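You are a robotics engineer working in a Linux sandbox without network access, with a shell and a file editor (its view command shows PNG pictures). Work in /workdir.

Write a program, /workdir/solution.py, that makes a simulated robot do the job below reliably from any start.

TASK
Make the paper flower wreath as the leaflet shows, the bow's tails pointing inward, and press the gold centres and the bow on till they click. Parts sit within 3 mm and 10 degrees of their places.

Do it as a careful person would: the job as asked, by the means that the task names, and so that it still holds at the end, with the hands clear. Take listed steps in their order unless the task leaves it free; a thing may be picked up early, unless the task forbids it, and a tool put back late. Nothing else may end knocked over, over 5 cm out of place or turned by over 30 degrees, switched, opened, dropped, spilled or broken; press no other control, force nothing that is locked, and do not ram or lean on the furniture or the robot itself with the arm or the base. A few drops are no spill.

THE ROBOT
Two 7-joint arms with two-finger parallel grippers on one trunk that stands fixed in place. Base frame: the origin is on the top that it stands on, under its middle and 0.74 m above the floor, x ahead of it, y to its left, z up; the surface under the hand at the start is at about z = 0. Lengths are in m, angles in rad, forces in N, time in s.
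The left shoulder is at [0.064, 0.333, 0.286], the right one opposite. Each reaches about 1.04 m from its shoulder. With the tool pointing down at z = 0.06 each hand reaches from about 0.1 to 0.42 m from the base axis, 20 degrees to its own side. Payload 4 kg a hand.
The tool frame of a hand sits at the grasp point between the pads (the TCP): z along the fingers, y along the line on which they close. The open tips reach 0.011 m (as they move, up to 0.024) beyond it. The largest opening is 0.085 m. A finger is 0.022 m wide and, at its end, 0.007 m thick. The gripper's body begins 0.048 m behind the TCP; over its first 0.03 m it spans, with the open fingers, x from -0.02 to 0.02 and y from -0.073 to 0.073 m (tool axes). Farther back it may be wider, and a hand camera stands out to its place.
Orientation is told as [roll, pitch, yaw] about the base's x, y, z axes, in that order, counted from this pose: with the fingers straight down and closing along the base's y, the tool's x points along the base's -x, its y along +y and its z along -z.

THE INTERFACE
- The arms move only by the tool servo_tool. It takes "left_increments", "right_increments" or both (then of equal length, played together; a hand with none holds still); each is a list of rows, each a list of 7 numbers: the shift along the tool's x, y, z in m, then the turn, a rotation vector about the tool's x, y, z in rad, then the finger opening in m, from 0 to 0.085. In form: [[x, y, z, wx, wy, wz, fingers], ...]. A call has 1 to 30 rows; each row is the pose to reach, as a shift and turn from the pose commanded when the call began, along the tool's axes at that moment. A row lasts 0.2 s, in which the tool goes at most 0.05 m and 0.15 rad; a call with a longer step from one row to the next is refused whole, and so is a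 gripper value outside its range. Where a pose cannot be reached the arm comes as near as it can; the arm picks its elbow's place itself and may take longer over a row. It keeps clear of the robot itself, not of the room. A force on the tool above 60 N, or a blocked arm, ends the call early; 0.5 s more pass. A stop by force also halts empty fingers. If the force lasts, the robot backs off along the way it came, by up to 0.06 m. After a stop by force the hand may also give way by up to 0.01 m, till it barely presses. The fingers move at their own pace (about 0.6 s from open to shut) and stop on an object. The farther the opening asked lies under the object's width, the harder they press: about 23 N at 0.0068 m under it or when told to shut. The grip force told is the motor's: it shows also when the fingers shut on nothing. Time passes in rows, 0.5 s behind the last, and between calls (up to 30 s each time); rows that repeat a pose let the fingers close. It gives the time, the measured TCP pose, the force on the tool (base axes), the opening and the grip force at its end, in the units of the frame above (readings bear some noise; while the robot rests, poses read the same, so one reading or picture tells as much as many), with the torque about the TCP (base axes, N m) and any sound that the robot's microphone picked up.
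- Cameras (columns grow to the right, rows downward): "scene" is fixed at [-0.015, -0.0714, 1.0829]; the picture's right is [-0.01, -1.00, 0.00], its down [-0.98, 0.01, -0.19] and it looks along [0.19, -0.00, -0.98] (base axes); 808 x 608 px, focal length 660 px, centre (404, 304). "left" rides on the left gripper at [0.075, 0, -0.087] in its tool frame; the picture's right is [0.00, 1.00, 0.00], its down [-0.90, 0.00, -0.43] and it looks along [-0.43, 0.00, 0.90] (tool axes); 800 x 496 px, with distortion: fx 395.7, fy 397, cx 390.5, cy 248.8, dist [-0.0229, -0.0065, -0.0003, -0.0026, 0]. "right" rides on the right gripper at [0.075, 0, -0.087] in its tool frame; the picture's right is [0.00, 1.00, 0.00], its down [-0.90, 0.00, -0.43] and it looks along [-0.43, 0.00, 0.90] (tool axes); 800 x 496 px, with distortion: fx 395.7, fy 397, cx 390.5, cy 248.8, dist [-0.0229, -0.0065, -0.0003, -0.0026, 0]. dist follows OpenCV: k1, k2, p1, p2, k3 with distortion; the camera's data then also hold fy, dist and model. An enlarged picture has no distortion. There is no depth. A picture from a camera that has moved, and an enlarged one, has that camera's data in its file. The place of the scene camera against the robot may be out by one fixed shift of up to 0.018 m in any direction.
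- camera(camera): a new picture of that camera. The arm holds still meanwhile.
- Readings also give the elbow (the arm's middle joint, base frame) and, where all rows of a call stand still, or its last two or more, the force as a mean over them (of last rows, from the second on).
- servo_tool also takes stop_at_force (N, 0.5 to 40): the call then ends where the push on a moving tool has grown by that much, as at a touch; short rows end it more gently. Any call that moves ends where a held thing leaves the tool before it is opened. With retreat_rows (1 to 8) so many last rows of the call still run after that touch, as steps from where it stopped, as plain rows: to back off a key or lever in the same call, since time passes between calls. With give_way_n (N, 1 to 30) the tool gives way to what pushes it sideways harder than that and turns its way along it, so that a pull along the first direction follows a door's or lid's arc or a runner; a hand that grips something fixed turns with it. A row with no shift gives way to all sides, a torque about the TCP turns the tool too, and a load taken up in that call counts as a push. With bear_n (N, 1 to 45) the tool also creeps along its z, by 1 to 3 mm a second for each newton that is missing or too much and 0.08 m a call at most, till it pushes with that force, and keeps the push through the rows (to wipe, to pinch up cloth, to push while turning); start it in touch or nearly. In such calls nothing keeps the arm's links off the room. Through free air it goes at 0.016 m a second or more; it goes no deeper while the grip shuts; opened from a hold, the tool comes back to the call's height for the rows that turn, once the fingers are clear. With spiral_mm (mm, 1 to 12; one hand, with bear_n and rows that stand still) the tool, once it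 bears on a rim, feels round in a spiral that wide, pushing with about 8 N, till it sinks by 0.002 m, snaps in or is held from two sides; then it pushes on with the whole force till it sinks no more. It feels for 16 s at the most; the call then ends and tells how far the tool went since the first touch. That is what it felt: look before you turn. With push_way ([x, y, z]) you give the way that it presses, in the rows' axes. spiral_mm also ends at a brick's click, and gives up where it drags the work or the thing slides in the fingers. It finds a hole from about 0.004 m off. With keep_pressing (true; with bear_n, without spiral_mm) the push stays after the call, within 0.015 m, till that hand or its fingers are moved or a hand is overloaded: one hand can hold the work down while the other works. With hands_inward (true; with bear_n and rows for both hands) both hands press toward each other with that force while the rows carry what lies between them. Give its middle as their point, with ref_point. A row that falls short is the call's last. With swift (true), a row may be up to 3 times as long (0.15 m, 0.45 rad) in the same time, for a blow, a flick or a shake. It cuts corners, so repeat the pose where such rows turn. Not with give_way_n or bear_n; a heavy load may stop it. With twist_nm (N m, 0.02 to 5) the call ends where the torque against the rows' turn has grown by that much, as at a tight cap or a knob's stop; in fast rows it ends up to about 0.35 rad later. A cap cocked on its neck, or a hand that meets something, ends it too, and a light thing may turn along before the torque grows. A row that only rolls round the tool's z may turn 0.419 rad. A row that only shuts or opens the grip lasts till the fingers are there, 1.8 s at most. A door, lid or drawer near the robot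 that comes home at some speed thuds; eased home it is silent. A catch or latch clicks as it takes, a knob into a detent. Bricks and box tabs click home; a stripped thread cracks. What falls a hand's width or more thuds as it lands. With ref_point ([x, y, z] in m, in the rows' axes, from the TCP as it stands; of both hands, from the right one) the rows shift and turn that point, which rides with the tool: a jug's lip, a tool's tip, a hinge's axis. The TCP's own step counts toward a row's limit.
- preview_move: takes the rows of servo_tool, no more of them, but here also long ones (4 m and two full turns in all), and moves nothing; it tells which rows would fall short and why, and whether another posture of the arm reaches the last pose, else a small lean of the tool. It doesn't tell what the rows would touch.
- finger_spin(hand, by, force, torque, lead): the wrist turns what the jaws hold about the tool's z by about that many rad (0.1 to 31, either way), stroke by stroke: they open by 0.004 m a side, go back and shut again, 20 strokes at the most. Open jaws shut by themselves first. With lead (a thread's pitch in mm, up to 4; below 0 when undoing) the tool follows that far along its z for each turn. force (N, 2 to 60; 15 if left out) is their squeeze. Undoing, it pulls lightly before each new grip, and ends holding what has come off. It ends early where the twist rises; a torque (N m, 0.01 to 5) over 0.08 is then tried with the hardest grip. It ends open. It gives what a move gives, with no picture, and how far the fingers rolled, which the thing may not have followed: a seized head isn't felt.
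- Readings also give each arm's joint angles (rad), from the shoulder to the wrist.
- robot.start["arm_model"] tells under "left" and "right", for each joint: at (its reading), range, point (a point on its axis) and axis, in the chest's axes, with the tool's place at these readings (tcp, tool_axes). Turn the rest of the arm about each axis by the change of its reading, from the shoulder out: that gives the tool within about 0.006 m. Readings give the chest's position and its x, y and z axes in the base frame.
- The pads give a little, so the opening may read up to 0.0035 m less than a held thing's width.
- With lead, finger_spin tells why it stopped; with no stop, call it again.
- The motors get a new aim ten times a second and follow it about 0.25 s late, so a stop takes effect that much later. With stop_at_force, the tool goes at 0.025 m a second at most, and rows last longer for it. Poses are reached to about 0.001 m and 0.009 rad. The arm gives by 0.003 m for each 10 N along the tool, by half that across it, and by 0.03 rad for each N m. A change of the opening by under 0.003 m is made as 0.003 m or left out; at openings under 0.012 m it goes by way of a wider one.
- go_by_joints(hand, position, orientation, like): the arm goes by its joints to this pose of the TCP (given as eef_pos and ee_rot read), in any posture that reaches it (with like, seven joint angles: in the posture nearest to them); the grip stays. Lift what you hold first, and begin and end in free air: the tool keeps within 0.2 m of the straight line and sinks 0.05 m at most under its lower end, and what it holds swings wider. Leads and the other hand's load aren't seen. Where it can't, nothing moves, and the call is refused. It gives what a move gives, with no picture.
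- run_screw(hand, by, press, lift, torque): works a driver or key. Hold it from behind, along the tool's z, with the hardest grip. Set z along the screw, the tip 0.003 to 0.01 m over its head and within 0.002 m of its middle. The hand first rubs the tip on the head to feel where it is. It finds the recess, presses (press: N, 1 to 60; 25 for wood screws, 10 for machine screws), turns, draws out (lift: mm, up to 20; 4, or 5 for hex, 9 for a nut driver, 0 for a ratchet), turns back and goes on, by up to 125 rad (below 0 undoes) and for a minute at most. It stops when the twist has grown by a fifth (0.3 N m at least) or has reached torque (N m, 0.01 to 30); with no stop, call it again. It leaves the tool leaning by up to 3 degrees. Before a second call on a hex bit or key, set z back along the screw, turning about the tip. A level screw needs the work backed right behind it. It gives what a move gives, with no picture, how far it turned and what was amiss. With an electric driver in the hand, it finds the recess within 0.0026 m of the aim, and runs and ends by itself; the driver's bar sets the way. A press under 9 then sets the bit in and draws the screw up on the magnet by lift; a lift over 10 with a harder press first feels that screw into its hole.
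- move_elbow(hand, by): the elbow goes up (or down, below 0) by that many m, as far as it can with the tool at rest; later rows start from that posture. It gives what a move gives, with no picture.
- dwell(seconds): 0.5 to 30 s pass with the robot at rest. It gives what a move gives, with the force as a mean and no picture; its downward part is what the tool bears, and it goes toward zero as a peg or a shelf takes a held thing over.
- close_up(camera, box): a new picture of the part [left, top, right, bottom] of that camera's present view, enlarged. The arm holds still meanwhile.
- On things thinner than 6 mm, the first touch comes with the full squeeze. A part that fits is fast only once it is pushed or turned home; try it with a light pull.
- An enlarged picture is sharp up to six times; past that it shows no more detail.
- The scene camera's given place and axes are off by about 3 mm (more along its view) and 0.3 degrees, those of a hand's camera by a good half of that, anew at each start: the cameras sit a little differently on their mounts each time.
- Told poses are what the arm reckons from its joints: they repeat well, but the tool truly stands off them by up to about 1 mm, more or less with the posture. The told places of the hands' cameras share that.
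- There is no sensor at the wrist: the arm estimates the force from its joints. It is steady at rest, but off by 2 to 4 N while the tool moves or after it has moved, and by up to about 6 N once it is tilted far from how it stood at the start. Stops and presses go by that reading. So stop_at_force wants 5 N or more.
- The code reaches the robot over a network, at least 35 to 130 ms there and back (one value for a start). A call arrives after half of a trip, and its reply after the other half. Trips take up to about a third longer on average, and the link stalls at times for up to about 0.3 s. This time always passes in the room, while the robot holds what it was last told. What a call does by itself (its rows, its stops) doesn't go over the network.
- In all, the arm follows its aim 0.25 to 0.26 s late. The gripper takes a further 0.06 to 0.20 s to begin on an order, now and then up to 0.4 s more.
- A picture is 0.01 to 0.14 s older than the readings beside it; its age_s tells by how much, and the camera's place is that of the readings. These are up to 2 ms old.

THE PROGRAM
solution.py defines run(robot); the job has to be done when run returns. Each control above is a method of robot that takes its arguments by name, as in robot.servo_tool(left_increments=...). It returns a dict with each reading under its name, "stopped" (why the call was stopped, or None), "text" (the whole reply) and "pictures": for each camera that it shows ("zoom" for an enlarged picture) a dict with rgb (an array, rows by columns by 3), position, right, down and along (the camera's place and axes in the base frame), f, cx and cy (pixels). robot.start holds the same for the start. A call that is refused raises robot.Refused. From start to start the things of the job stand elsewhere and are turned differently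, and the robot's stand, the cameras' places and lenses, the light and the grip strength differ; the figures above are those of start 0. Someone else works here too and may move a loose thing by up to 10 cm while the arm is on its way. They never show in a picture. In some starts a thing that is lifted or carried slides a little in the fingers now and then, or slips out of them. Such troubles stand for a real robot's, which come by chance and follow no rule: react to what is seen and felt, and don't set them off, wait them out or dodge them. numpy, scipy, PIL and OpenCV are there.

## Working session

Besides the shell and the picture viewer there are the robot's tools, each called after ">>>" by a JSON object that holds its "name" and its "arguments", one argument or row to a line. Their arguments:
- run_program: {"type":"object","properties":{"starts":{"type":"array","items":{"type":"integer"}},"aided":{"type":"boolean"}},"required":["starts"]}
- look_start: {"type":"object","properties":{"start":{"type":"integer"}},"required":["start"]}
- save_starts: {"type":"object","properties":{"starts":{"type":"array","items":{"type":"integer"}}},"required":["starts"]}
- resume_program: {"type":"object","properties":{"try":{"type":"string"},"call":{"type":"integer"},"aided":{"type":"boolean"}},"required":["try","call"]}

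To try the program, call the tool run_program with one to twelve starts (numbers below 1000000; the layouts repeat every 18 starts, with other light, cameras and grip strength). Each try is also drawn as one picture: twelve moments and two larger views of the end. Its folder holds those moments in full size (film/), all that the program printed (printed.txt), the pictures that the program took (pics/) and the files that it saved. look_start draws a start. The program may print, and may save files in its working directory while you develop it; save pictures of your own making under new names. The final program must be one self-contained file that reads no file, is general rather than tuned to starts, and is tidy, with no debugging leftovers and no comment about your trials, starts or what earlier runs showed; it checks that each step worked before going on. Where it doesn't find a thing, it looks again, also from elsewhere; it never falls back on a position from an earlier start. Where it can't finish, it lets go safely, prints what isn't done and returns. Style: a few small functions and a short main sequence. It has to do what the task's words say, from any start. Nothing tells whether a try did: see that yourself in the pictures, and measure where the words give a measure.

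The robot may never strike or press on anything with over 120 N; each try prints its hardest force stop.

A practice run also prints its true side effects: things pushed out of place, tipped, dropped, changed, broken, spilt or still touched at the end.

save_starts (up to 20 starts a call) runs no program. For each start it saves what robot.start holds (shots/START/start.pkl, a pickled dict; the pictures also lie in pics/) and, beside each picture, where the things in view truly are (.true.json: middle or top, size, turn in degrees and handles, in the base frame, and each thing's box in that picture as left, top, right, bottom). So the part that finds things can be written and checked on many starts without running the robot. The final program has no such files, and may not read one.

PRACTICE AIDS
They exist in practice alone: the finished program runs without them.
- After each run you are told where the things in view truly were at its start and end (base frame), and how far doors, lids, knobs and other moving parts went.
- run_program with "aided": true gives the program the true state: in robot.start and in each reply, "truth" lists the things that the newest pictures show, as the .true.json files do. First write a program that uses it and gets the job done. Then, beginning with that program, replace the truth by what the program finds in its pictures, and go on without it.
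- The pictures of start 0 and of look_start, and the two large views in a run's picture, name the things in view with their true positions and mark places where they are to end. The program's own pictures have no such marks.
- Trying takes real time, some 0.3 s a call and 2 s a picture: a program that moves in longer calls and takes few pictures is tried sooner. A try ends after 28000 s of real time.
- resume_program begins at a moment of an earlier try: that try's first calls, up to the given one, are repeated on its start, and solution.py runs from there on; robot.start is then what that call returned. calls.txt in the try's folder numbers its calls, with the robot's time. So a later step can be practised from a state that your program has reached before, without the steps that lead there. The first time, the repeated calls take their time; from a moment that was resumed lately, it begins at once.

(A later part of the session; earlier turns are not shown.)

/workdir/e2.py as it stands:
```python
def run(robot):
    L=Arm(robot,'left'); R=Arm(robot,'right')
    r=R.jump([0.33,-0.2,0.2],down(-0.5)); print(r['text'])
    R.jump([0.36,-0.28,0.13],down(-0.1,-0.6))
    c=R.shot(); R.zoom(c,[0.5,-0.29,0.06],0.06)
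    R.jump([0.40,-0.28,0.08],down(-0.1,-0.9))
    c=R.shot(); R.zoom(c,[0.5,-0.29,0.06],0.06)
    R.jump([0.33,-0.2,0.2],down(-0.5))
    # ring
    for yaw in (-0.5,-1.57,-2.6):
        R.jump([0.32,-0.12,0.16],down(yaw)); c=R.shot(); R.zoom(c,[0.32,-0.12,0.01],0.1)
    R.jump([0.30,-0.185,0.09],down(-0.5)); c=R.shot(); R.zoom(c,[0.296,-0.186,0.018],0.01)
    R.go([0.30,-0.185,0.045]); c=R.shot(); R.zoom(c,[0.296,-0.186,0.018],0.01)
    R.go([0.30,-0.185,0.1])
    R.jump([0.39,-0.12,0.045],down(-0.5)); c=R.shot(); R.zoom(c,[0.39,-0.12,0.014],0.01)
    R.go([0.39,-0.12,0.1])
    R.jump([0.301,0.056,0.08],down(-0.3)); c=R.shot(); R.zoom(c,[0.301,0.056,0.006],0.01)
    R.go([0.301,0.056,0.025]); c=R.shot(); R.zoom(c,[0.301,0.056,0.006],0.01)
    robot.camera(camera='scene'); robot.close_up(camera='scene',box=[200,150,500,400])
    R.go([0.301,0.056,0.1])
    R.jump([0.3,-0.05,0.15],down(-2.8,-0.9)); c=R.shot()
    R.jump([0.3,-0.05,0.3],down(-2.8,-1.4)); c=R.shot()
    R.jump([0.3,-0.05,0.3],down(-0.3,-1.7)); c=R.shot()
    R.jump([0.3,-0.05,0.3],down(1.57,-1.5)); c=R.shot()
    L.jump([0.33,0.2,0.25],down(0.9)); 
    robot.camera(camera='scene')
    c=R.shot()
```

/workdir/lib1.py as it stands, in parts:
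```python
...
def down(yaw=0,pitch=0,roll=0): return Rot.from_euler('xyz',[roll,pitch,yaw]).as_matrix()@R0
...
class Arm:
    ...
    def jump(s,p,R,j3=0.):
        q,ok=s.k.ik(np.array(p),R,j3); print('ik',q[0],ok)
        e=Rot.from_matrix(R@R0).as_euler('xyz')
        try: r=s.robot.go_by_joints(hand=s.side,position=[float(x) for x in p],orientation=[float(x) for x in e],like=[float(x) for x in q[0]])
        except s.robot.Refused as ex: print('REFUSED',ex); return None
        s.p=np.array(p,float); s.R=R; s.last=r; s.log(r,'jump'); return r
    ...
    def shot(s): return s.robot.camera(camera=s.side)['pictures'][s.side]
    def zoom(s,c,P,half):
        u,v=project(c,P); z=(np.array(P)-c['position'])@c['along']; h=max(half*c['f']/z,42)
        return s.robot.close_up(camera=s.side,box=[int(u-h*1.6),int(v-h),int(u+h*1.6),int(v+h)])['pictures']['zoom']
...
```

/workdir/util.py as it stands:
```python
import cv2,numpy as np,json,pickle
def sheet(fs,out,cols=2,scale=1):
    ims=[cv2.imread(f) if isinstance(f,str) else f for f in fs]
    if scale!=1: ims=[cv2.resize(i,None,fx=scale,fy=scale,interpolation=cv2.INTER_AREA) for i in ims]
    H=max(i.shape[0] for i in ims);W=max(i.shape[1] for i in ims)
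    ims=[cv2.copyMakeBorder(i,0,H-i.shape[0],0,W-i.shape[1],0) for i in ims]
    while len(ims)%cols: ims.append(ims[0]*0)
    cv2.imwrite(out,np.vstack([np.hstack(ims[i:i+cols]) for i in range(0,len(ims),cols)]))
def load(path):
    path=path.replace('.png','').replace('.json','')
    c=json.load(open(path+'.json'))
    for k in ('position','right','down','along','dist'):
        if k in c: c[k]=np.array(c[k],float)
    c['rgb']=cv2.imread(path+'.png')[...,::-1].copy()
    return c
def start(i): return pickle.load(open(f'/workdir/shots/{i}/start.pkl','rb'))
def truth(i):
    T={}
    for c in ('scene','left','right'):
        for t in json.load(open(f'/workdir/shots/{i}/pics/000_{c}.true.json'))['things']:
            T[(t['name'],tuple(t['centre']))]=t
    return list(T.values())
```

>>> {"name": "run_program", "arguments": {
  "starts": [1]
}}

```text
start 1: the program crashed; ended at 5 s after 4 calls; force stops 0; side effects: none; picture: runs/004_start1/film.png
truly, at the start (base frame, m): wreath ring middle [0.32, -0.12, 0.012], turned -90.0 degrees; leaf rosette middle [0.131, -0.085, 0.005], turned 100.0 degrees; large white flower middle [0.075, -0.217, 0.004], turned -104.0 degrees; small white flower middle [0.486, 0.204, 0.003], turned 7.0 degrees; leaf rosette middle [0.464, -0.419, 0.005], turned 165.0 degrees; large red flower middle [0.4, -0.31, 0.004], turned 144.0 degrees; small red flower middle [0.149, -0.169, 0.003], turned 157.0 degrees; leaf rosette middle [0.155, 0.157, 0.005], turned -29.0 degrees; large blue flower middle [0.3, -0.37, 0.004], turned -88.0 degrees; small blue flower middle [0.332, 0.19, 0.003], turned -18.0 degrees; gold flower centre middle [0.137, 0.012, 0.006], turned -137.0 degrees; gold flower centre middle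 [0.301, 0.056, 0.006], turned 156.0 degrees; gold flower centre middle [0.449, -0.133, 0.006], turned 77.0 degrees; purple paper bow middle [0.334, -0.485, 0.006], turned 23.0 degrees; wreath leaflet middle [0.58, -0.129, 0.133], turned -93.0 degrees
truly, at the end (base frame, m): wreath ring middle [0.32, -0.12, 0.012], turned -90.0 degrees; leaf rosette middle [0.131, -0.085, 0.005], turned 100.0 degrees; large white flower middle [0.075, -0.217, 0.004], turned -104.0 degrees; small white flower middle [0.486, 0.204, 0.003], turned 7.0 degrees; leaf rosette middle [0.464, -0.419, 0.005], turned 165.0 degrees; large red flower middle [0.4, -0.31, 0.004], turned 144.0 degrees; small red flower middle [0.149, -0.169, 0.003], turned 157.0 degrees; leaf rosette middle [0.155, 0.157, 0.005], turned -29.0 degrees; large blue flower middle [0.3, -0.37, 0.004], turned -88.0 degrees; small blue flower middle [0.332, 0.19, 0.003], turned -18.0 degrees; gold flower centre middle [0.137, 0.012, 0.006], turned -137.0 degrees; gold flower centre middle [0.301, 0.056, 0.006], turned 156.0 degrees; gold flower centre middle [0.449, -0.133, 0.006], turned 77.0 degrees; purple paper bow middle [0.334, -0.485, 0.006], turned 23.0 degrees; wreath leaflet middle [0.58, -0.129, 0.133], turned -93.0 degrees
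ik [0.4441 0.1243 0.     2.1113 0.0001 0.9059 2.1975] [ True]
jump right cmd [ 0.33 -0.2   0.2 ] got [0.3297, -0.2002, 0.2002] [0.0, -0.002, -0.503] F [1.2, -0.8, -1.6] w 0.085 0.1 q [0.408, 0.124, -0.042, 2.112, 0.009, 0.904, 2.185] None t 4.5
time_s: 4.5
left_eef_pos: [0.4342, 0.151, 0.289]
left_ee_rot: [0.0, 0.0, 0.002]
left_contact_force: [0.0, 0.0, 0.1]
left_ft_torque: [-0.01, -0.01, 0.0]
left_grip_width: 0.085
left_grasp_force: 0.0
left_joint angles: [-0.037, 0.346, -0.665, 1.576, 0.22, 1.293, 2.48]
left_elbow: [0.199, 0.3421, 0.683]
right_eef_pos: [0.3297, -0.2002, 0.2002]
right_ee_rot: [0.0, -0.002, -0.503]
right_contact_force: [1.2, -0.8, -1.6]
right_ft_torque: [0.19, 0.25, -0.02]
right_grip_width: 0.085
right_grasp_force: 0.1
right_joint angles: [0.408, 0.124, -0.042, 2.112, 0.009, 0.904, 2.185]
right_elbow: [0.1099, -0.3139, 0.7032]
chest position: [0.0, -0.0, 0.2859]
chest axes: [[1.0, 0.0, 0.0], [0.0, 1.0, 0.0], [0.0, 0.0, 1.0]]
ik [0.4848 0.2253 0.     2.7589 2.3935 0.4758 0.1898] [False]
REFUSED it found no way there; nothing moved
Traceback (most recent call last):
  File "solution.py", line 79, in run
    c=R.shot(); R.zoom(c,[0.5,-0.29,0.06],0.06)
                ~~~~~~^^^^^^^^^^^^^^^^^^^^^^^^^
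  File "solution.py", line 71, in zoom
    return s.robot.close_up(camera=s.side,box=[int(u-h*1.6),int(v-h),int(u+h*1.6),int(v+h)])['pictures']['zoom']
           ~~~~~~~~~~~~~~~~^^^^^^^^^^^^^^^^^^^^^^^^^^^^^^^^^^^^^^^^^^^^^^^^^^^^^^^^^^^^^^^^^
Refused: 499 is not a number from 0 to 496
```

```bash
cd /workdir; python3 - <<'EOF'
import re
s=open('lib1.py').read()
s=s.replace("""        return s.robot.close_up(camera=s.side,box=[int(u-h*1.6),int(v-h),int(u+h*1.6),int(v+h)])['pictures']['zoom']""","""        h=min(h,247); u=np.clip(u,h*1.6,799-h*1.6); v=np.clip(v,h,495-h)
        return s.robot.close_up(camera=s.side,box=[int(u-h*1.6),int(v-h),int(u+h*1.6),int(v+h)])['pictures']['zoom']""")
s=s.replace("""print('ik',q[0],ok)
""","""print('ik',q[0],ok)
        if not ok[0]: return None
""")
open('lib1.py','w').write(s)
s=open('e2.py').read()
s=s.replace("""    R.jump([0.36,-0.28,0.13],down(-0.1,-0.6))
    c=R.shot(); R.zoom(c,[0.5,-0.29,0.06],0.06)
    R.jump([0.40,-0.28,0.08],down(-0.1,-0.9))
    c=R.shot(); R.zoom(c,[0.5,-0.29,0.06],0.06)
""","""    R.jump([0.44,-0.28,0.11],down(-0.4,-0.35))
    c=R.shot(); R.zoom(c,[0.5,-0.29,0.06],0.06)
""")
s=s.replace("""    R.jump([0.3,-0.05,0.15],down(-2.8,-0.9)); c=R.shot()
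    R.jump([0.3,-0.05,0.3],down(-2.8,-1.4)); c=R.shot()
    R.jump([0.3,-0.05,0.3],down(-0.3,-1.7)); c=R.shot()
    R.jump([0.3,-0.05,0.3],down(1.57,-1.5)); c=R.shot()
""","""    R.jump([0.2,-0.05,0.2],down(-2.8,-0.3)); c=R.shot()
    R.jump([0.25,0.05,0.2],down(-2.8,-0.5)); c=R.shot()
    R.jump([0.25,0.05,0.35],down(-2.8,-0.9)); c=R.shot()
    R.jump([0.3,-0.05,0.5],down(-3.1,-1.3)); c=R.shot()
    R.jump([0.3,-0.05,0.4],down(-1.5,-0.3)); c=R.shot()
    R.jump([0.45,-0.3,0.6],down(-0.5,-1.2)); c=R.shot()
    R.jump([0.45,-0.3,0.4],down(-0.5,0)); c=R.shot()
""")
open('e2.py','w').write(s)
from util import *
im=cv2.imread('runs/003_start1/pics/008_zoom.png')
# panel corners TL,TR,BR,BL
src=np.float32([[293,142],[621,46],[659,436],[358,531]])
W,H=1000,1170
M=cv2.getPerspectiveTransform(src,np.float32([[0,0],[W,0],[W,H],[0,H]]))
cv2.imwrite('v/a.png',cv2.warpPerspective(im,M,(W,H),flags=cv2.INTER_CUBIC))
EOF
cat lib1.py e2.py > solution.py
```

```text
(no output)
```

>>> {"name": "run_program", "arguments": {
  "starts": [1],
  "aided": true
}}

```text
start 1: the program ran to its end; ended at 63 s after 49 calls; force stops 0; side effects: none; picture: runs/005_start1/film.png
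truly, at the start (base frame, m): wreath ring middle [0.32, -0.12, 0.012], turned -90.0 degrees; leaf rosette middle [0.131, -0.085, 0.005], turned 100.0 degrees; large white flower middle [0.075, -0.217, 0.004], turned -104.0 degrees; small white flower middle [0.486, 0.204, 0.003], turned 7.0 degrees; leaf rosette middle [0.464, -0.419, 0.005], turned 165.0 degrees; large red flower middle [0.4, -0.31, 0.004], turned 144.0 degrees; small red flower middle [0.149, -0.169, 0.003], turned 157.0 degrees; leaf rosette middle [0.155, 0.157, 0.005], turned -29.0 degrees; large blue flower middle [0.3, -0.37, 0.004], turned -88.0 degrees; small blue flower middle [0.332, 0.19, 0.003], turned -18.0 degrees; gold flower centre middle [0.137, 0.012, 0.006], turned -137.0 degrees; gold flower centre middle [0.301, 0.056, 0.006], turned 156.0 degrees; gold flower centre middle [0.449, -0.133, 0.006], turned 77.0 degrees; purple paper bow middle [0.334, -0.485, 0.006], turned 23.0 degrees; wreath leaflet middle [0.58, -0.129, 0.133], turned -93.0 degrees
truly, at the end (base frame, m): wreath ring middle [0.32, -0.12, 0.012], turned -90.0 degrees; leaf rosette middle [0.131, -0.085, 0.005], turned 100.0 degrees; large white flower middle [0.075, -0.217, 0.004], turned -104.0 degrees; small white flower middle [0.486, 0.204, 0.003], turned 7.0 degrees; leaf rosette middle [0.464, -0.419, 0.005], turned 165.0 degrees; large red flower middle [0.4, -0.31, 0.004], turned 144.0 degrees; small red flower middle [0.149, -0.169, 0.003], turned 157.0 degrees; leaf rosette middle [0.155, 0.157, 0.005], turned -29.0 degrees; large blue flower middle [0.3, -0.37, 0.004], turned -88.0 degrees; small blue flower middle [0.332, 0.19, 0.003], turned -18.0 degrees; gold flower centre middle [0.137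, 0.012, 0.006], turned -137.0 degrees; gold flower centre middle [0.301, 0.056, 0.006], turned 156.0 degrees; gold flower centre middle [0.449, -0.133, 0.006], turned 77.0 degrees; purple paper bow middle [0.334, -0.485, 0.006], turned 23.0 degrees; wreath leaflet middle [0.58, -0.129, 0.133], turned -93.0 degrees
    2.0342 0.0001 0.4973 2.0784] [ True]
jump right cmd [ 0.39  -0.12   0.045] got [0.3903, -0.1202, 0.0448] [0.0, 0.003, -0.503] F [0.7, -0.7, -0.6] w 0.085 0.1 q [0.553, 0.613, -0.01, 2.032, 0.007, 0.499, 2.072] None t 32.5
go right cmd [ 0.39 -0.12  0.1 ] got [0.39, -0.1203, 0.1002] [0.003, 0.001, -0.503] F [0.2, -0.2, -0.3] w 0.085 0.1 q [0.541, 0.489, -0.026, 1.99, 0.016, 0.661, 2.061] None t 34.0
ik [1.0096 0.6298 0.     1.7925 0.0001 0.7193 1.8319] [ True]
jump right cmd [0.301 0.056 0.08 ] got [0.3007, 0.0564, 0.0796] [0.0, -0.002, -0.3] F [0.6, -0.5, -0.6] w 0.085 0.0 q [1.044, 0.63, 0.049, 1.792, -0.042, 0.721, 1.866] None t 36.2
go right cmd [0.301 0.056 0.025] got [0.3014, 0.0559, 0.0248] [-0.002, 0.0, -0.301] F [-0.3, -0.2, -0.1] w 0.085 0.0 q [1.03, 0.738, 0.03, 1.824, -0.037, 0.583, 1.862] None t 37.6
go right cmd [0.301 0.056 0.1  ] got [0.301, 0.0557, 0.0999] [0.0, 0.0, -0.301] F [0.6, -0.2, -2.3] w 0.085 0.0 q [1.021, 0.593, 0.017, 1.777, -0.014, 0.771, 1.843] None t 39.2
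ik [ 0.9382  0.3222  0.      1.8952 -0.1804  1.1805 -0.5063] [ True]
jump right cmd [ 0.2  -0.05  0.2 ] got [0.1999, -0.0498, 0.2001] [-0.004, -0.3, -2.803] F [1.2, -0.1, -1.7] w 0.085 0.0 q [0.935, 0.321, -0.002, 1.897, -0.183, 1.178, -0.506] None t 47.0
ik [ 0.9139  0.6721  0.      1.3732 -0.2628  1.5283 -0.5032] [ True]
REFUSED it found no way there; nothing moved
ik [ 0.832   0.8271  0.      0.8345 -0.496   2.2546 -0.65  ] [False]
ik [ 0.4966  1.4518  0.     -0.7836 -2.452   2.4131 -2.7203] [False]
ik [1.0063 0.2997 0.     1.2462 0.1828 1.8354 0.6619] [ True]
jump right cmd [ 0.3  -0.05  0.4 ] got [0.2998, -0.0499, 0.3997] [0.0, -0.297, -1.503] F [0.7, -0.8, -0.1] w 0.085 0.1 q [1.005, 0.298, 0.002, 1.248, 0.18, 1.833, 0.661] None t 51.8
ik [ 0.8826 -0.2328  0.      1.749   1.1856  1.4159  1.691 ] [ True]
jump right cmd [ 0.45 -0.3   0.6 ] got [0.4501, -0.3005, 0.6003] [-0.01, -1.199, -0.494] F [0.7, -0.1, 0.6] w 0.085 0.1 q [0.88, -0.23, -0.002, 1.745, 1.183, 1.419, 1.696] None t 55.7
ik [0.0732 0.1839 0.     1.3554 0.0001 1.6023 2.5684] [ True]
jump right cmd [ 0.45 -0.3   0.4 ] got [0.4496, -0.3002, 0.4004] [-0.004, 0.002, -0.499] F [0.2, -0.1, -0.5] w 0.085 0.1 q [0.129, 0.185, 0.07, 1.354, -0.01, 1.607, 2.581] None t 60.0
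ik [ 0.4441  0.0515  0.      2.0047 -0.      1.0856  1.7973] [ True]
jump left cmd [0.33 0.2  0.25] got [0.3298, 0.2001, 0.2504] [0.002, 0.0, 0.899] F [-0.2, 0.5, 1.0] w 0.085 0.0 q [0.415, 0.052, -0.03, 2.002, 0.002, 1.089, 1.798] None t 62.9
```

View /workdir/v/a.png

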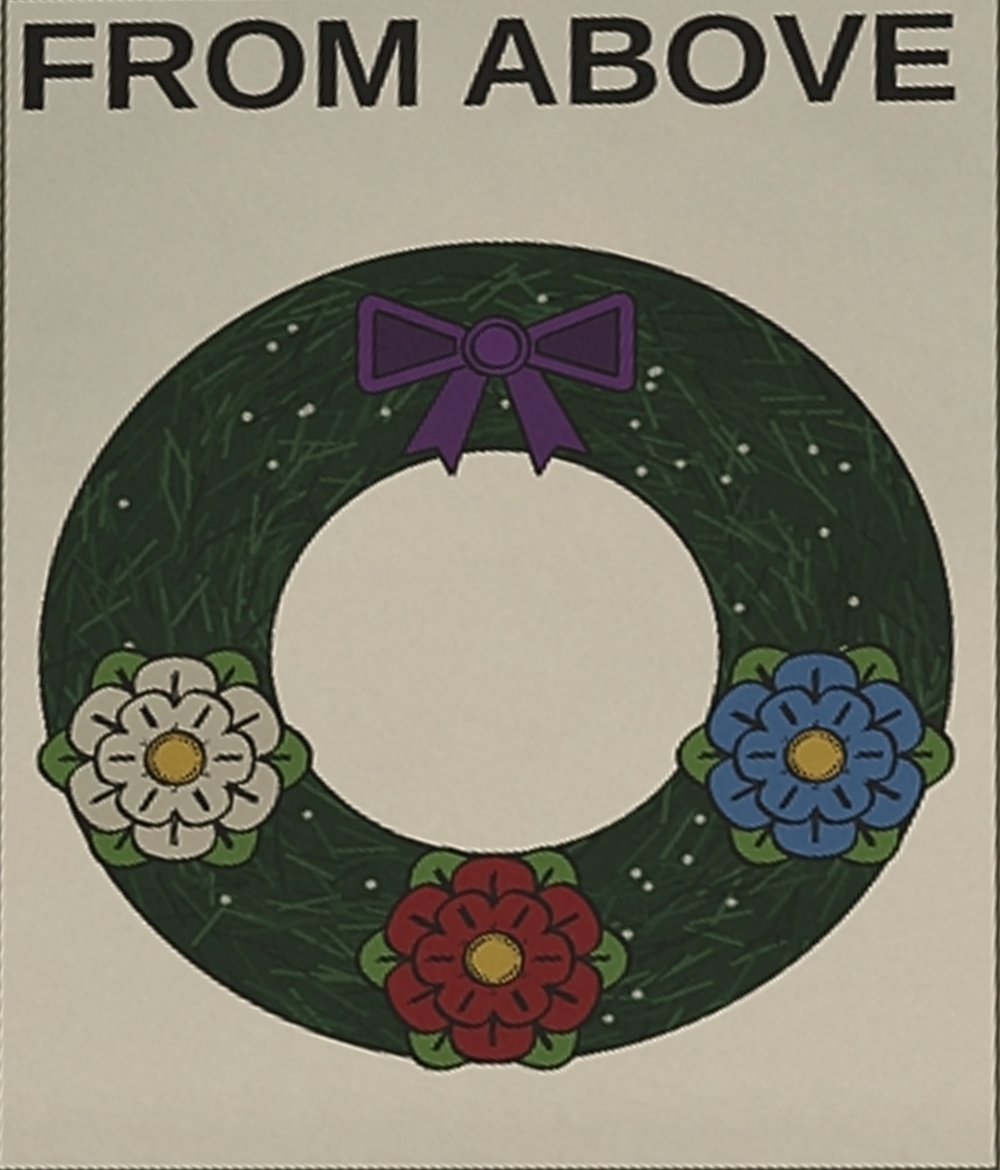

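```bash
cd /workdir; ls runs/005_start1/pics/*.png | xargs -n1 basename | tr '\n' ' '; head -c 3500 runs/005_start1/printed.txt | grep -E "^(jump|go|REF)"; python3 -c "
from util import *
import glob
fs=sorted(glob.glob('runs/005_start1/pics/*.png'))[3:]
z=[f for f in fs if 'zoom' in f]
print(z)
sheet(z[1:2]+z[3:10],'v/a.png',2)
o=[f for f in fs if 'zoom' not in f]
sheet(o[-9:-5]+o[-4:],'v/b.png',2)
"
```

```text
000_left.png 000_right.png 000_scene.png 004_right.png 005_zoom.png 008_right.png 010_zoom.png 012_right.png 013_zoom.png 016_right.png 017_zoom.png 020_right.png 021_zoom.png 023_right.png 024_zoom.png 027_right.png 028_zoom.png 032_right.png 033_zoom.png 035_right.png 036_zoom.png 037_scene.png 038_zoom.png 042_right.png 044_right.png 045_right.png 046_right.png 048_right.png 051_right.png 053_right.png 056_scene.png 057_right.png jump right cmd [ 0.33 -0.2   0.2 ] got [0.3299, -0.2002, 0.2] [0.0, -0.002, -0.503] F [1.5, -0.8, -1.6] w 0.085 0.1 q [0.4, 0.126, -0.051, 2.11, 0.01, 0.906, 2.182] None t 4.5
jump right cmd [ 0.44 -0.28  0.11] got [0.4399, -0.2797, 0.1101] [0.0, -0.349, -0.405] F [0.7, 0.0, 0.3] w 0.085 0.1 q [0.316, 0.365, 0.007, 2.29, 0.812, 0.311, 1.67] None t 7.7
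jump right cmd [ 0.33 -0.2   0.2 ] got [0.33, -0.1995, 0.1999] [-0.003, 0.0, -0.501] F [1.4, -0.7, 0.1] w 0.085 0.2 q [0.382, 0.129, -0.072, 2.105, 0.014, 0.911, 2.176] None t 11.1
jump right cmd [ 0.32 -0.12  0.16] got [0.3201, -0.12, 0.16] [-0.007, 0.0, -0.503] F [0.4, -0.8, -0.7] w 0.085 0.1 q [0.621, 0.276, -0.068, 2.079, 0.03, 0.796, 1.932] None t 12.6
jump right cmd [ 0.32 -0.12  0.16] got [0.3202, -0.1199, 0.1597] [-0.004, 0.0, -1.569] F [0.6, -0.1, 0.6] w 0.085 0.1 q [0.674, 0.271, 0.0, 2.084, -0.003, 0.789, 0.901] None t 16.7
jump right cmd [ 0.32 -0.12  0.16] got [0.3205, -0.1202, 0.1602] [-0.005, 0.0, -2.601] F [0.7, -0.3, -0.5] w 0.085 0.1 q [0.682, 0.267, 0.016, 2.087, -0.012, 0.785, -0.117] None t 20.7
jump right cmd [ 0.3   -0.185  0.09 ] got [0.2999, -0.1852, 0.0898] [0.002, 0.001, -0.503] F [1.1, 1.1, 0.1] w 0.085 0.0 q [0.489, 0.346, -0.058, 2.342, 0.038, 0.454, 2.061] None t 28.1
go right cmd [ 0.3   -0.185  0.045] got [0.2999, -0.1857, 0.0446] [0.002, 0.001, -0.503] F [1.6, 0.8, 0.3] w 0.085 0.0 q [0.501, 0.489, -0.044, 2.386, 0.066, 0.267, 2.035] None t 29.5
go right cmd [ 0.3   -0.185  0.1  ] got [0.3001, -0.1848, 0.0996] [0.003, 0.001, -0.503] F [0.2, 0.2, -0.6] w 0.085 0.1 q [0.497, 0.318, -0.049, 2.33, 0.026, 0.492, 2.073] None t 31.0
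jump right cmd [ 0.39  -0.12   0.045] got [0.3903, -0.1202, 0.0448] [0.0, 0.003, -0.503] F [0.7, -0.7, -0.6] w 0.085 0.1 q [0.553, 0.613, -0.01, 2.032, 0.007, 0.499, 2.072] None t 32.5
go right cmd [ 0.39 -0.12  0.1 ] got [0.39, -0.1203, 0.1002] [0.003, 0.001, -0.503] F [0.2, -0.2, -0.3] w 0.085 0.1 q [0.541, 0.489, -0.026, 1.99, 0.016, 0.661, 2.061] None t 34.0
jump right cmd [0.301 0.056 0.08 ] got [0.3007, 0.0564, 0.0796] [0.0, -0.002, -0.3] F [0.6, -0.5, -0.6] w 0.085 0.0 q [1.044, 0.63, 0.049, 1.792, -0.042, 0.721, 1.866] None t 36.2
go right cmd [0.301 0.056 0.025] got [0.3014, 0.0559,
['runs/005_start1/pics/005_zoom.png', 'runs/005_start1/pics/010_zoom.png', 'runs/005_start1/pics/013_zoom.png', 'runs/005_start1/pics/017_zoom.png', 'runs/005_start1/pics/021_zoom.png', 'runs/005_start1/pics/024_zoom.png', 'runs/005_start1/pics/028_zoom.png', 'runs/005_start1/pics/033_zoom.png', 'runs/005_start1/pics/036_zoom.png', 'runs/005_start1/pics/038_zoom.png']
```

View /workdir/v/a.png

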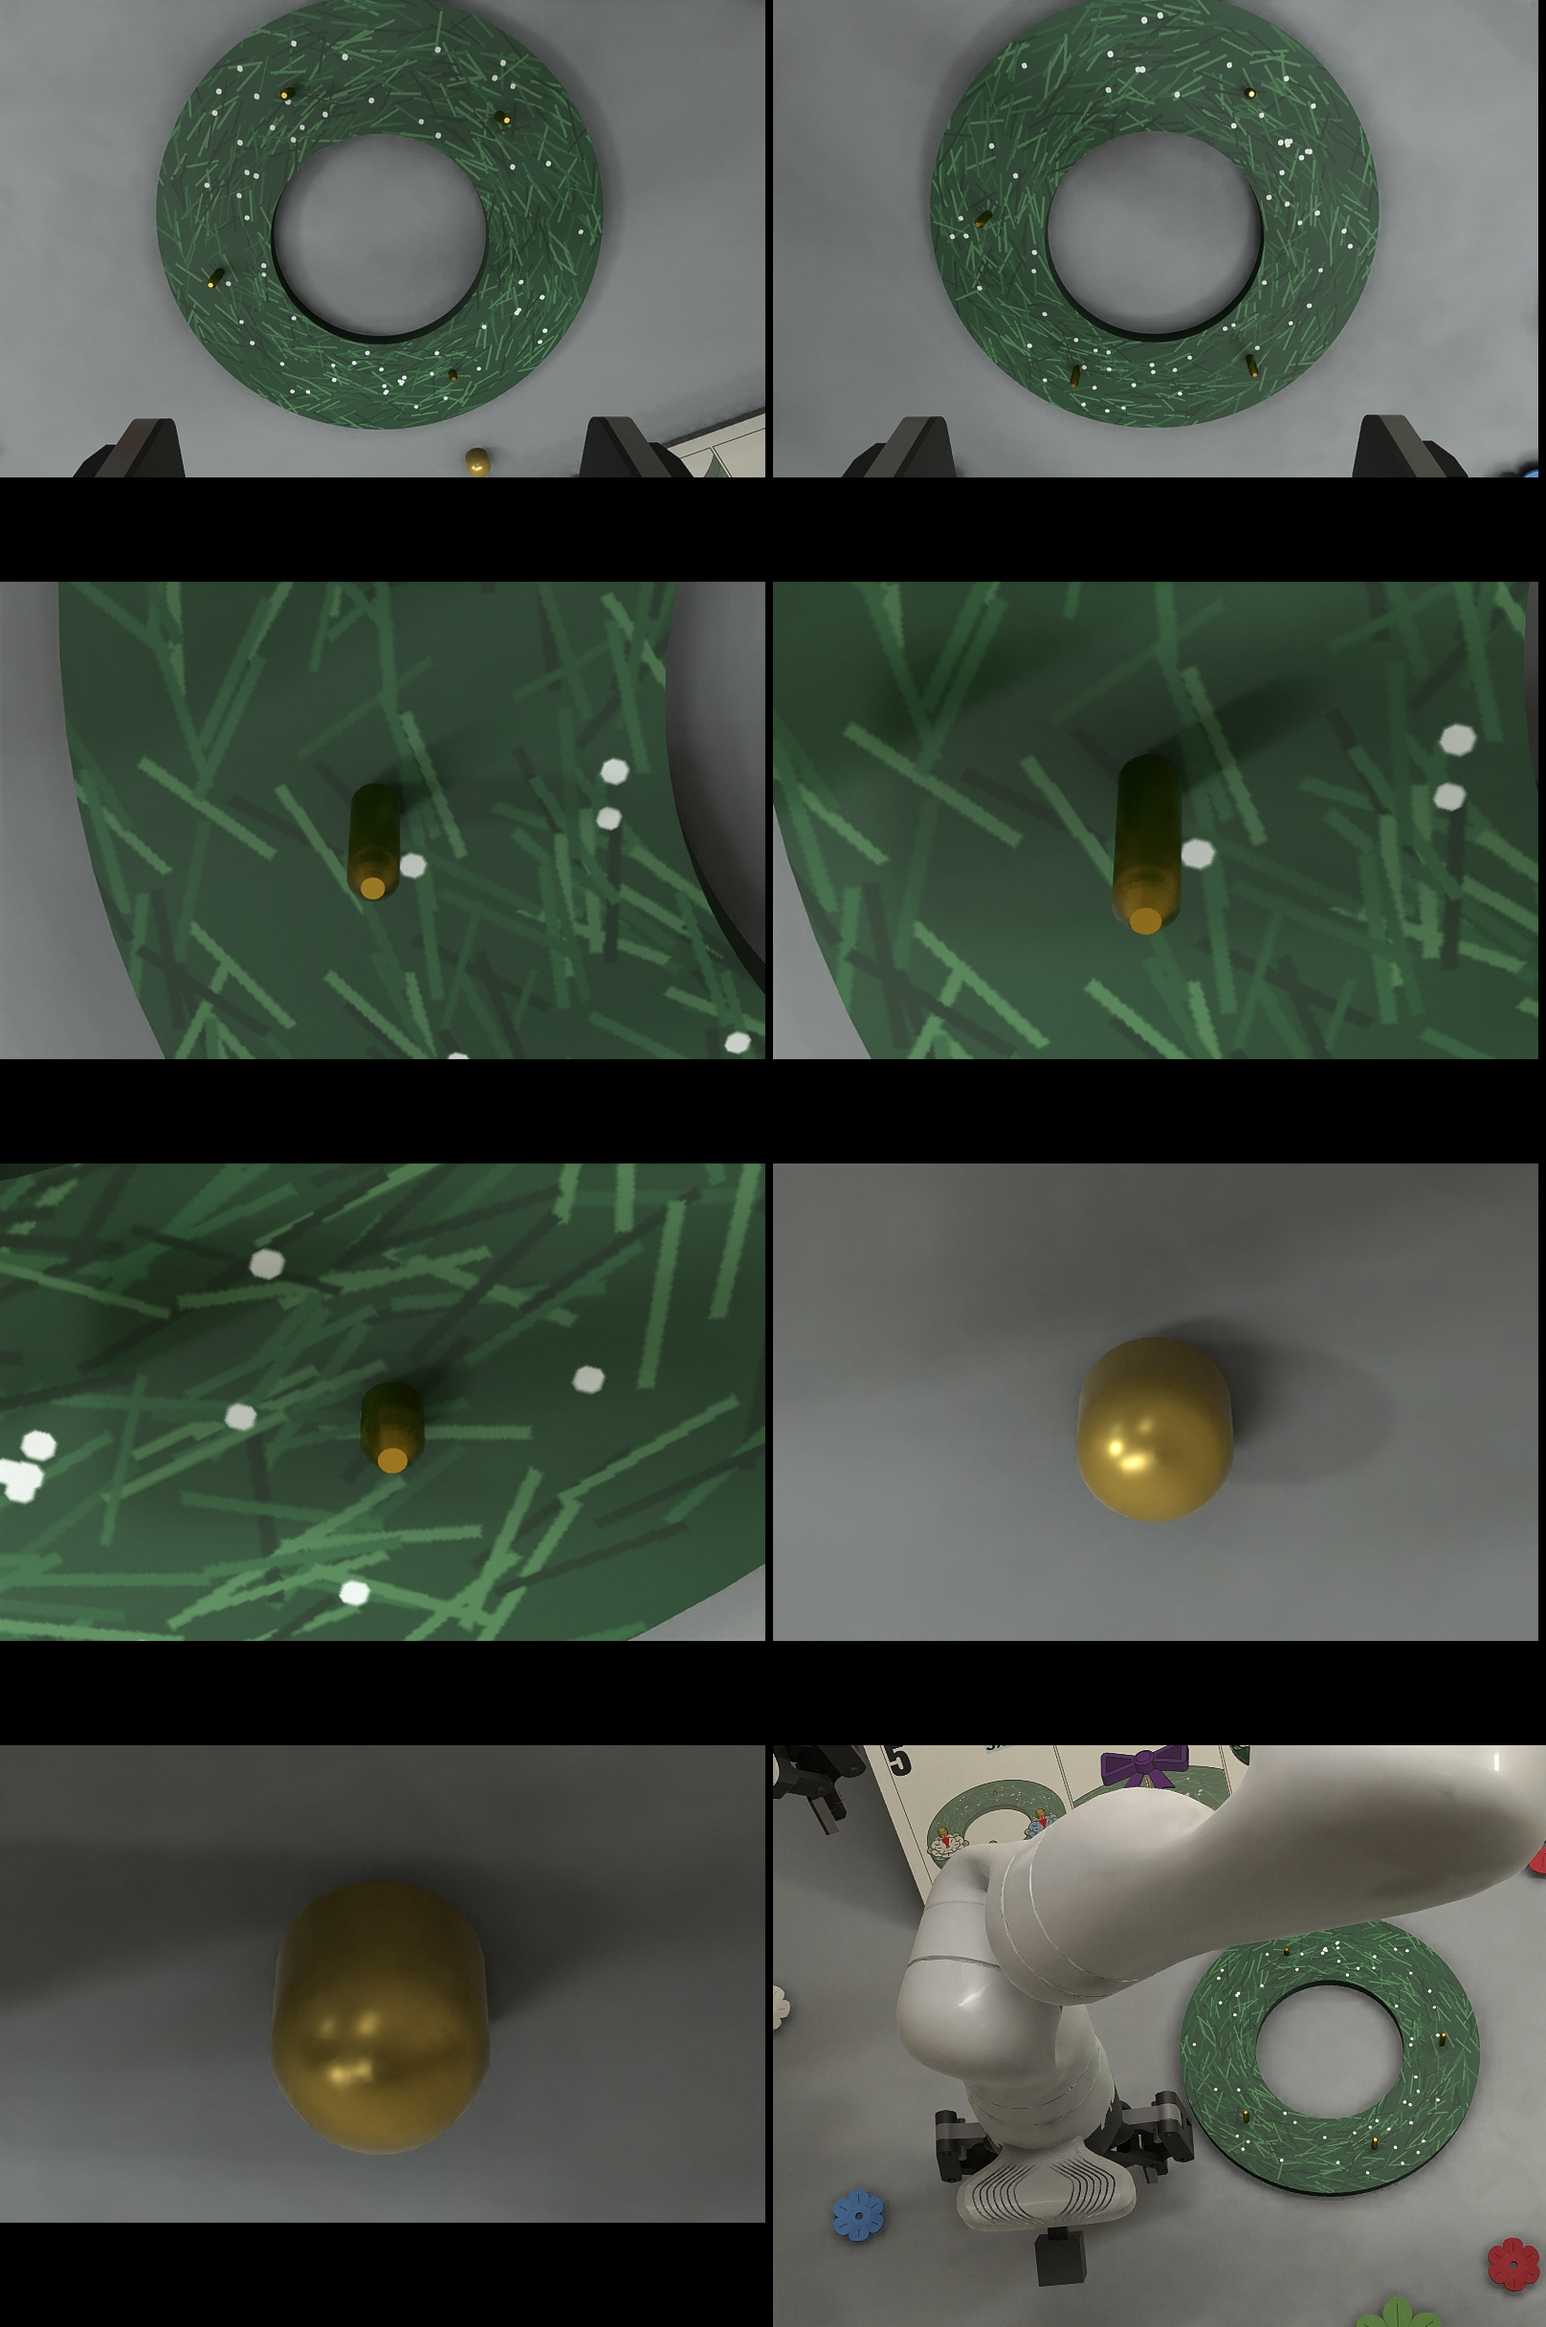

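View /workdir/v/b.png

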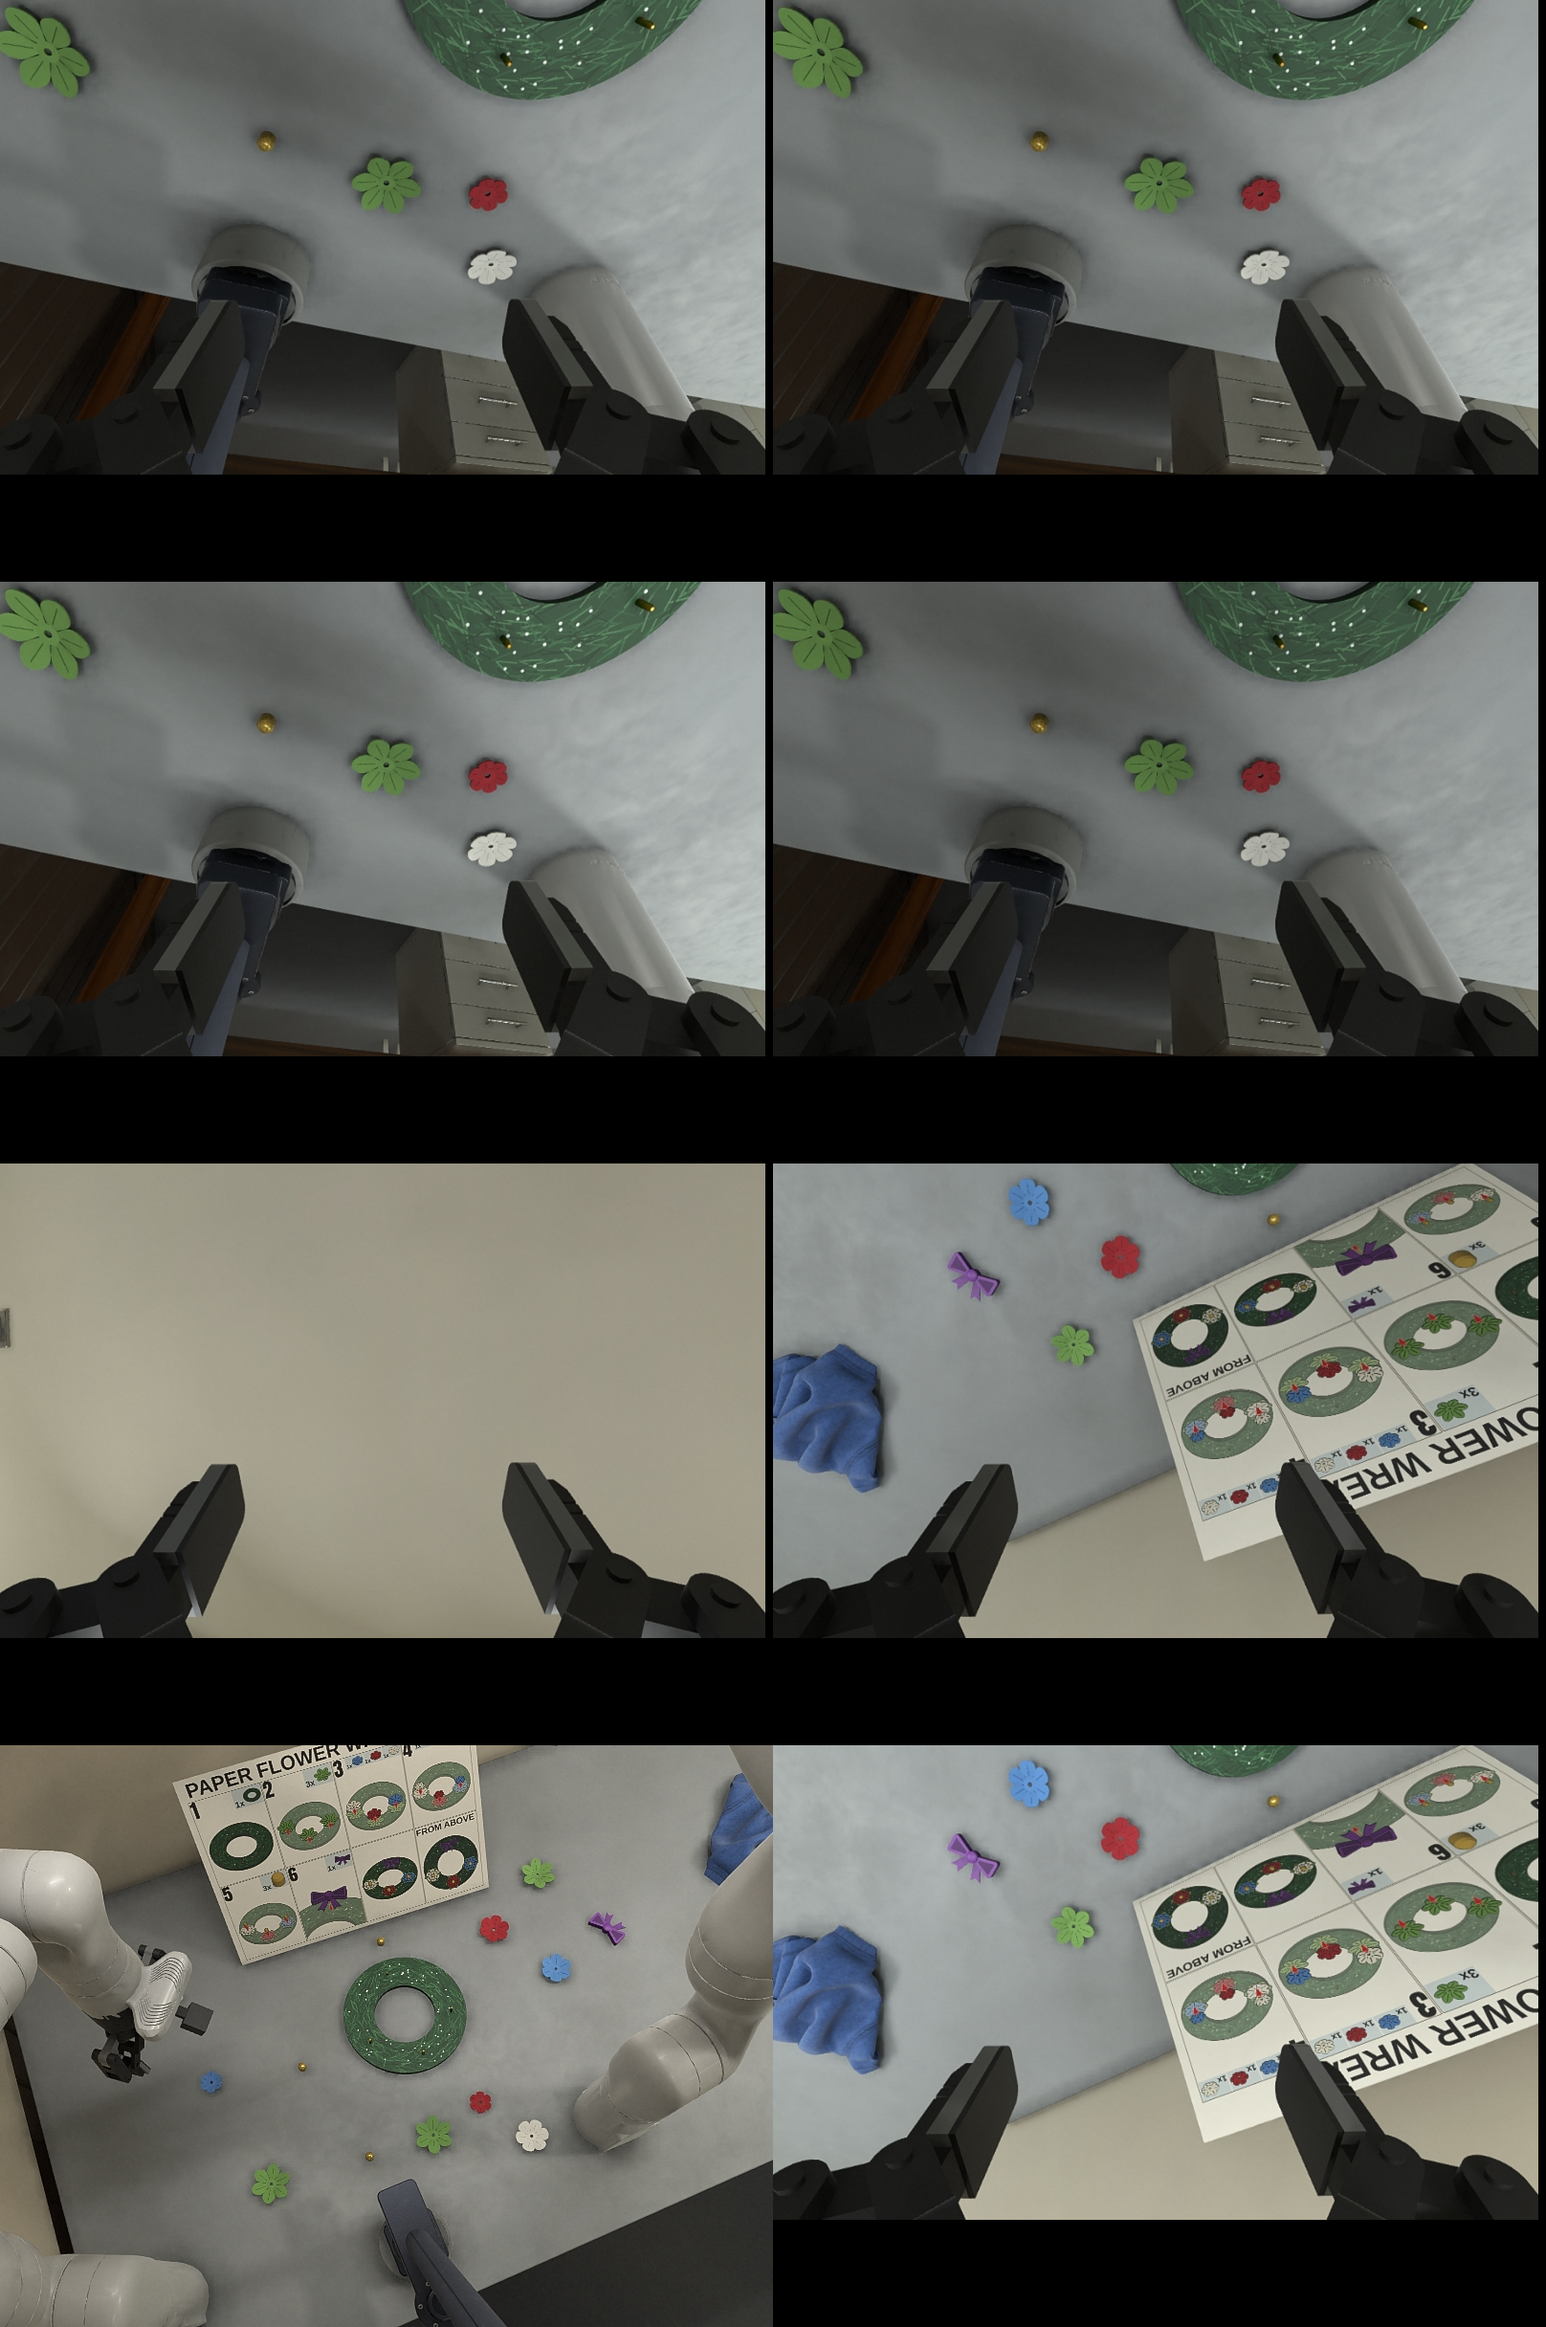

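```bash
cd /workdir; cat > g1.py <<'EOF'
from util import *
np.set_printoptions(precision=4,suppress=True,linewidth=200)
def ray(c,u,v):
    d=c['along']+c['right']*(u-c['cx'])/c['f']+c['down']*(v-c['cy'])/c.get('fy',c['f']); return c['position'],d/np.linalg.norm(d)
def tri(rs):
    A=sum(np.eye(3)-np.outer(d,d) for o,d in rs); b=sum((np.eye(3)-np.outer(d,d))@o for o,d in rs)
    p=np.linalg.solve(A,b); return p,np.array([np.linalg.norm(np.cross(p-o,d)) for o,d in rs])
if __name__=='__main__':
    S={i:start(i)['pictures']['scene'] for i in range(18)}
    print('plate front',tri([ray(S[0],348,371),ray(S[4],476,350),ray(S[2],325,382),ray(S[16],454,388),ray(S[9],433,349),ray(S[12],452,366)]))
    print('knob',tri([ray(S[4],480,441),ray(S[2],222,427),ray(S[16],556,466),ray(S[9],470,407),ray(S[15],527,457)]))
    L={2:((285,402),(0,160)),6:((478,465),(745,0)),10:((553,470),(586,0)),16:((497,430),(808,120)),9:((448,378),(680,435))}
    for z in (0.2,0.4,0.6,0.8,1.0):
        A=[];b=[]
        for i,(a,c) in L.items():
            o,d1=ray(S[i],*a);_,d2=ray(S[i],*c);n=np.cross(d1,d2);n/=np.linalg.norm(n);A.append(n[:2]);b.append(n@o-n[2]*z)
        print(z,np.linalg.lstsq(np.array(A),np.array(b),rcond=None)[:2])
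    # pegs
    for n in ('010','013','017','021','024','028'):
        c=load(f'runs/005_start1/pics/{n}_zoom'); im=c['rgb'].astype(float)
        s=cv2.GaussianBlur(im[...,0]-im[...,2],(0,0),1)
        k,lab,st,cen=cv2.connectedComponentsWithStats((s>70).astype('u1'))
        for j in range(1,k):
            m=lab==j; w=(s*m-0.8*s[m].max()).clip(0)>0; ys,xs=np.nonzero(w)
            o,d=ray(c,xs.mean(),ys.mean()); print(n,round(xs.mean(),1),round(ys.mean(),1),st[j,4],w.sum(),[(o+d*(z-o[2])/d[2])[:2] for z in (0.015,0.025)],c['f'])
EOF
python3 g1.py
```

```text
plate front (array([ 0.0657, -0.0062,  0.1184]), array([0.0195, 0.0035, 0.0107, 0.0077, 0.0082, 0.0038]))
knob (array([-0.0842, -0.0106,  0.1173]), array([0.0042, 0.0124, 0.0105, 0.01  , 0.0049]))
0.2 (array([-0.0202,  0.0021]), array([0.0006]))
0.4 (array([-0.073 ,  0.0006]), array([0.0005]))
0.6 (array([-0.1258, -0.001 ]), array([0.0005]))
0.8 (array([-0.1787, -0.0025]), array([0.0005]))
1.0 (array([-0.2315, -0.0041]), array([0.0006]))
010 296.5 99.3 32 14 [array([ 0.2511, -0.1232]), array([ 0.2513, -0.1215])] 601.9
010 529.5 125.5 30 12 [array([ 0.2996, -0.0535]), array([ 0.2977, -0.0548])] 601.9
010 220.0 297.2 18 10 [array([ 0.2999, -0.1926]), array([ 0.298 , -0.1879])] 601.9
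010 474.0 395.0 1 1 [array([ 0.3929, -0.121 ]), array([ 0.387 , -0.1193])] 601.9
010 499.2 490.7 263 185 [array([ 0.4475, -0.1337]), array([ 0.4392, -0.1315])] 601.9
013 326.6 83.8 22 14 [array([ 0.2947, -0.056 ]), array([ 0.2958, -0.0555])] 602.1
013 574.5 261.8 16 10 [array([ 0.3911, -0.122 ]), array([ 0.3881, -0.1186])] 602.1
013 216.0 269.8 13 10 [array([ 0.2463, -0.1256]), array([ 0.2495, -0.1222])] 602.1
013 706.2 289.1 399 252 [array([ 0.4467, -0.1336]), array([ 0.4413, -0.1297])] 602.1
013 24.6 359.8 2554 2513 [array([ 0.1577, -0.167 ]), array([ 0.1647, -0.1618])] 602.1
013 342.9 414.9 11 8 [array([ 0.2951, -0.195 ]), array([ 0.2962, -0.1885])] 602.1
017 214.0 234.0 9 9 [array([ 0.2906, -0.0531]), array([ 0.2947, -0.0543])] 605.8
017 503.0 390.7 10 7 [array([ 0.2911, -0.1919]), array([ 0.2951, -0.1871])] 605.8
017 314.0 402.0 1 1 [array([ 0.2424, -0.1228]), array([ 0.2486, -0.121 ])] 605.8
021 389.2 319.7 511 399 [array([ 0.302 , -0.1903]), array([ 0.2978, -0.1878])] 2354.3
024 389.2 353.2 1425 684 [array([ 0.3034, -0.191 ]), array([ 0.2975, -0.1874])] 2351.8
028 410.0 309.5 739 567 [array([ 0.3933, -0.1212]), array([ 0.3874, -0.118 ])] 2351.8
```

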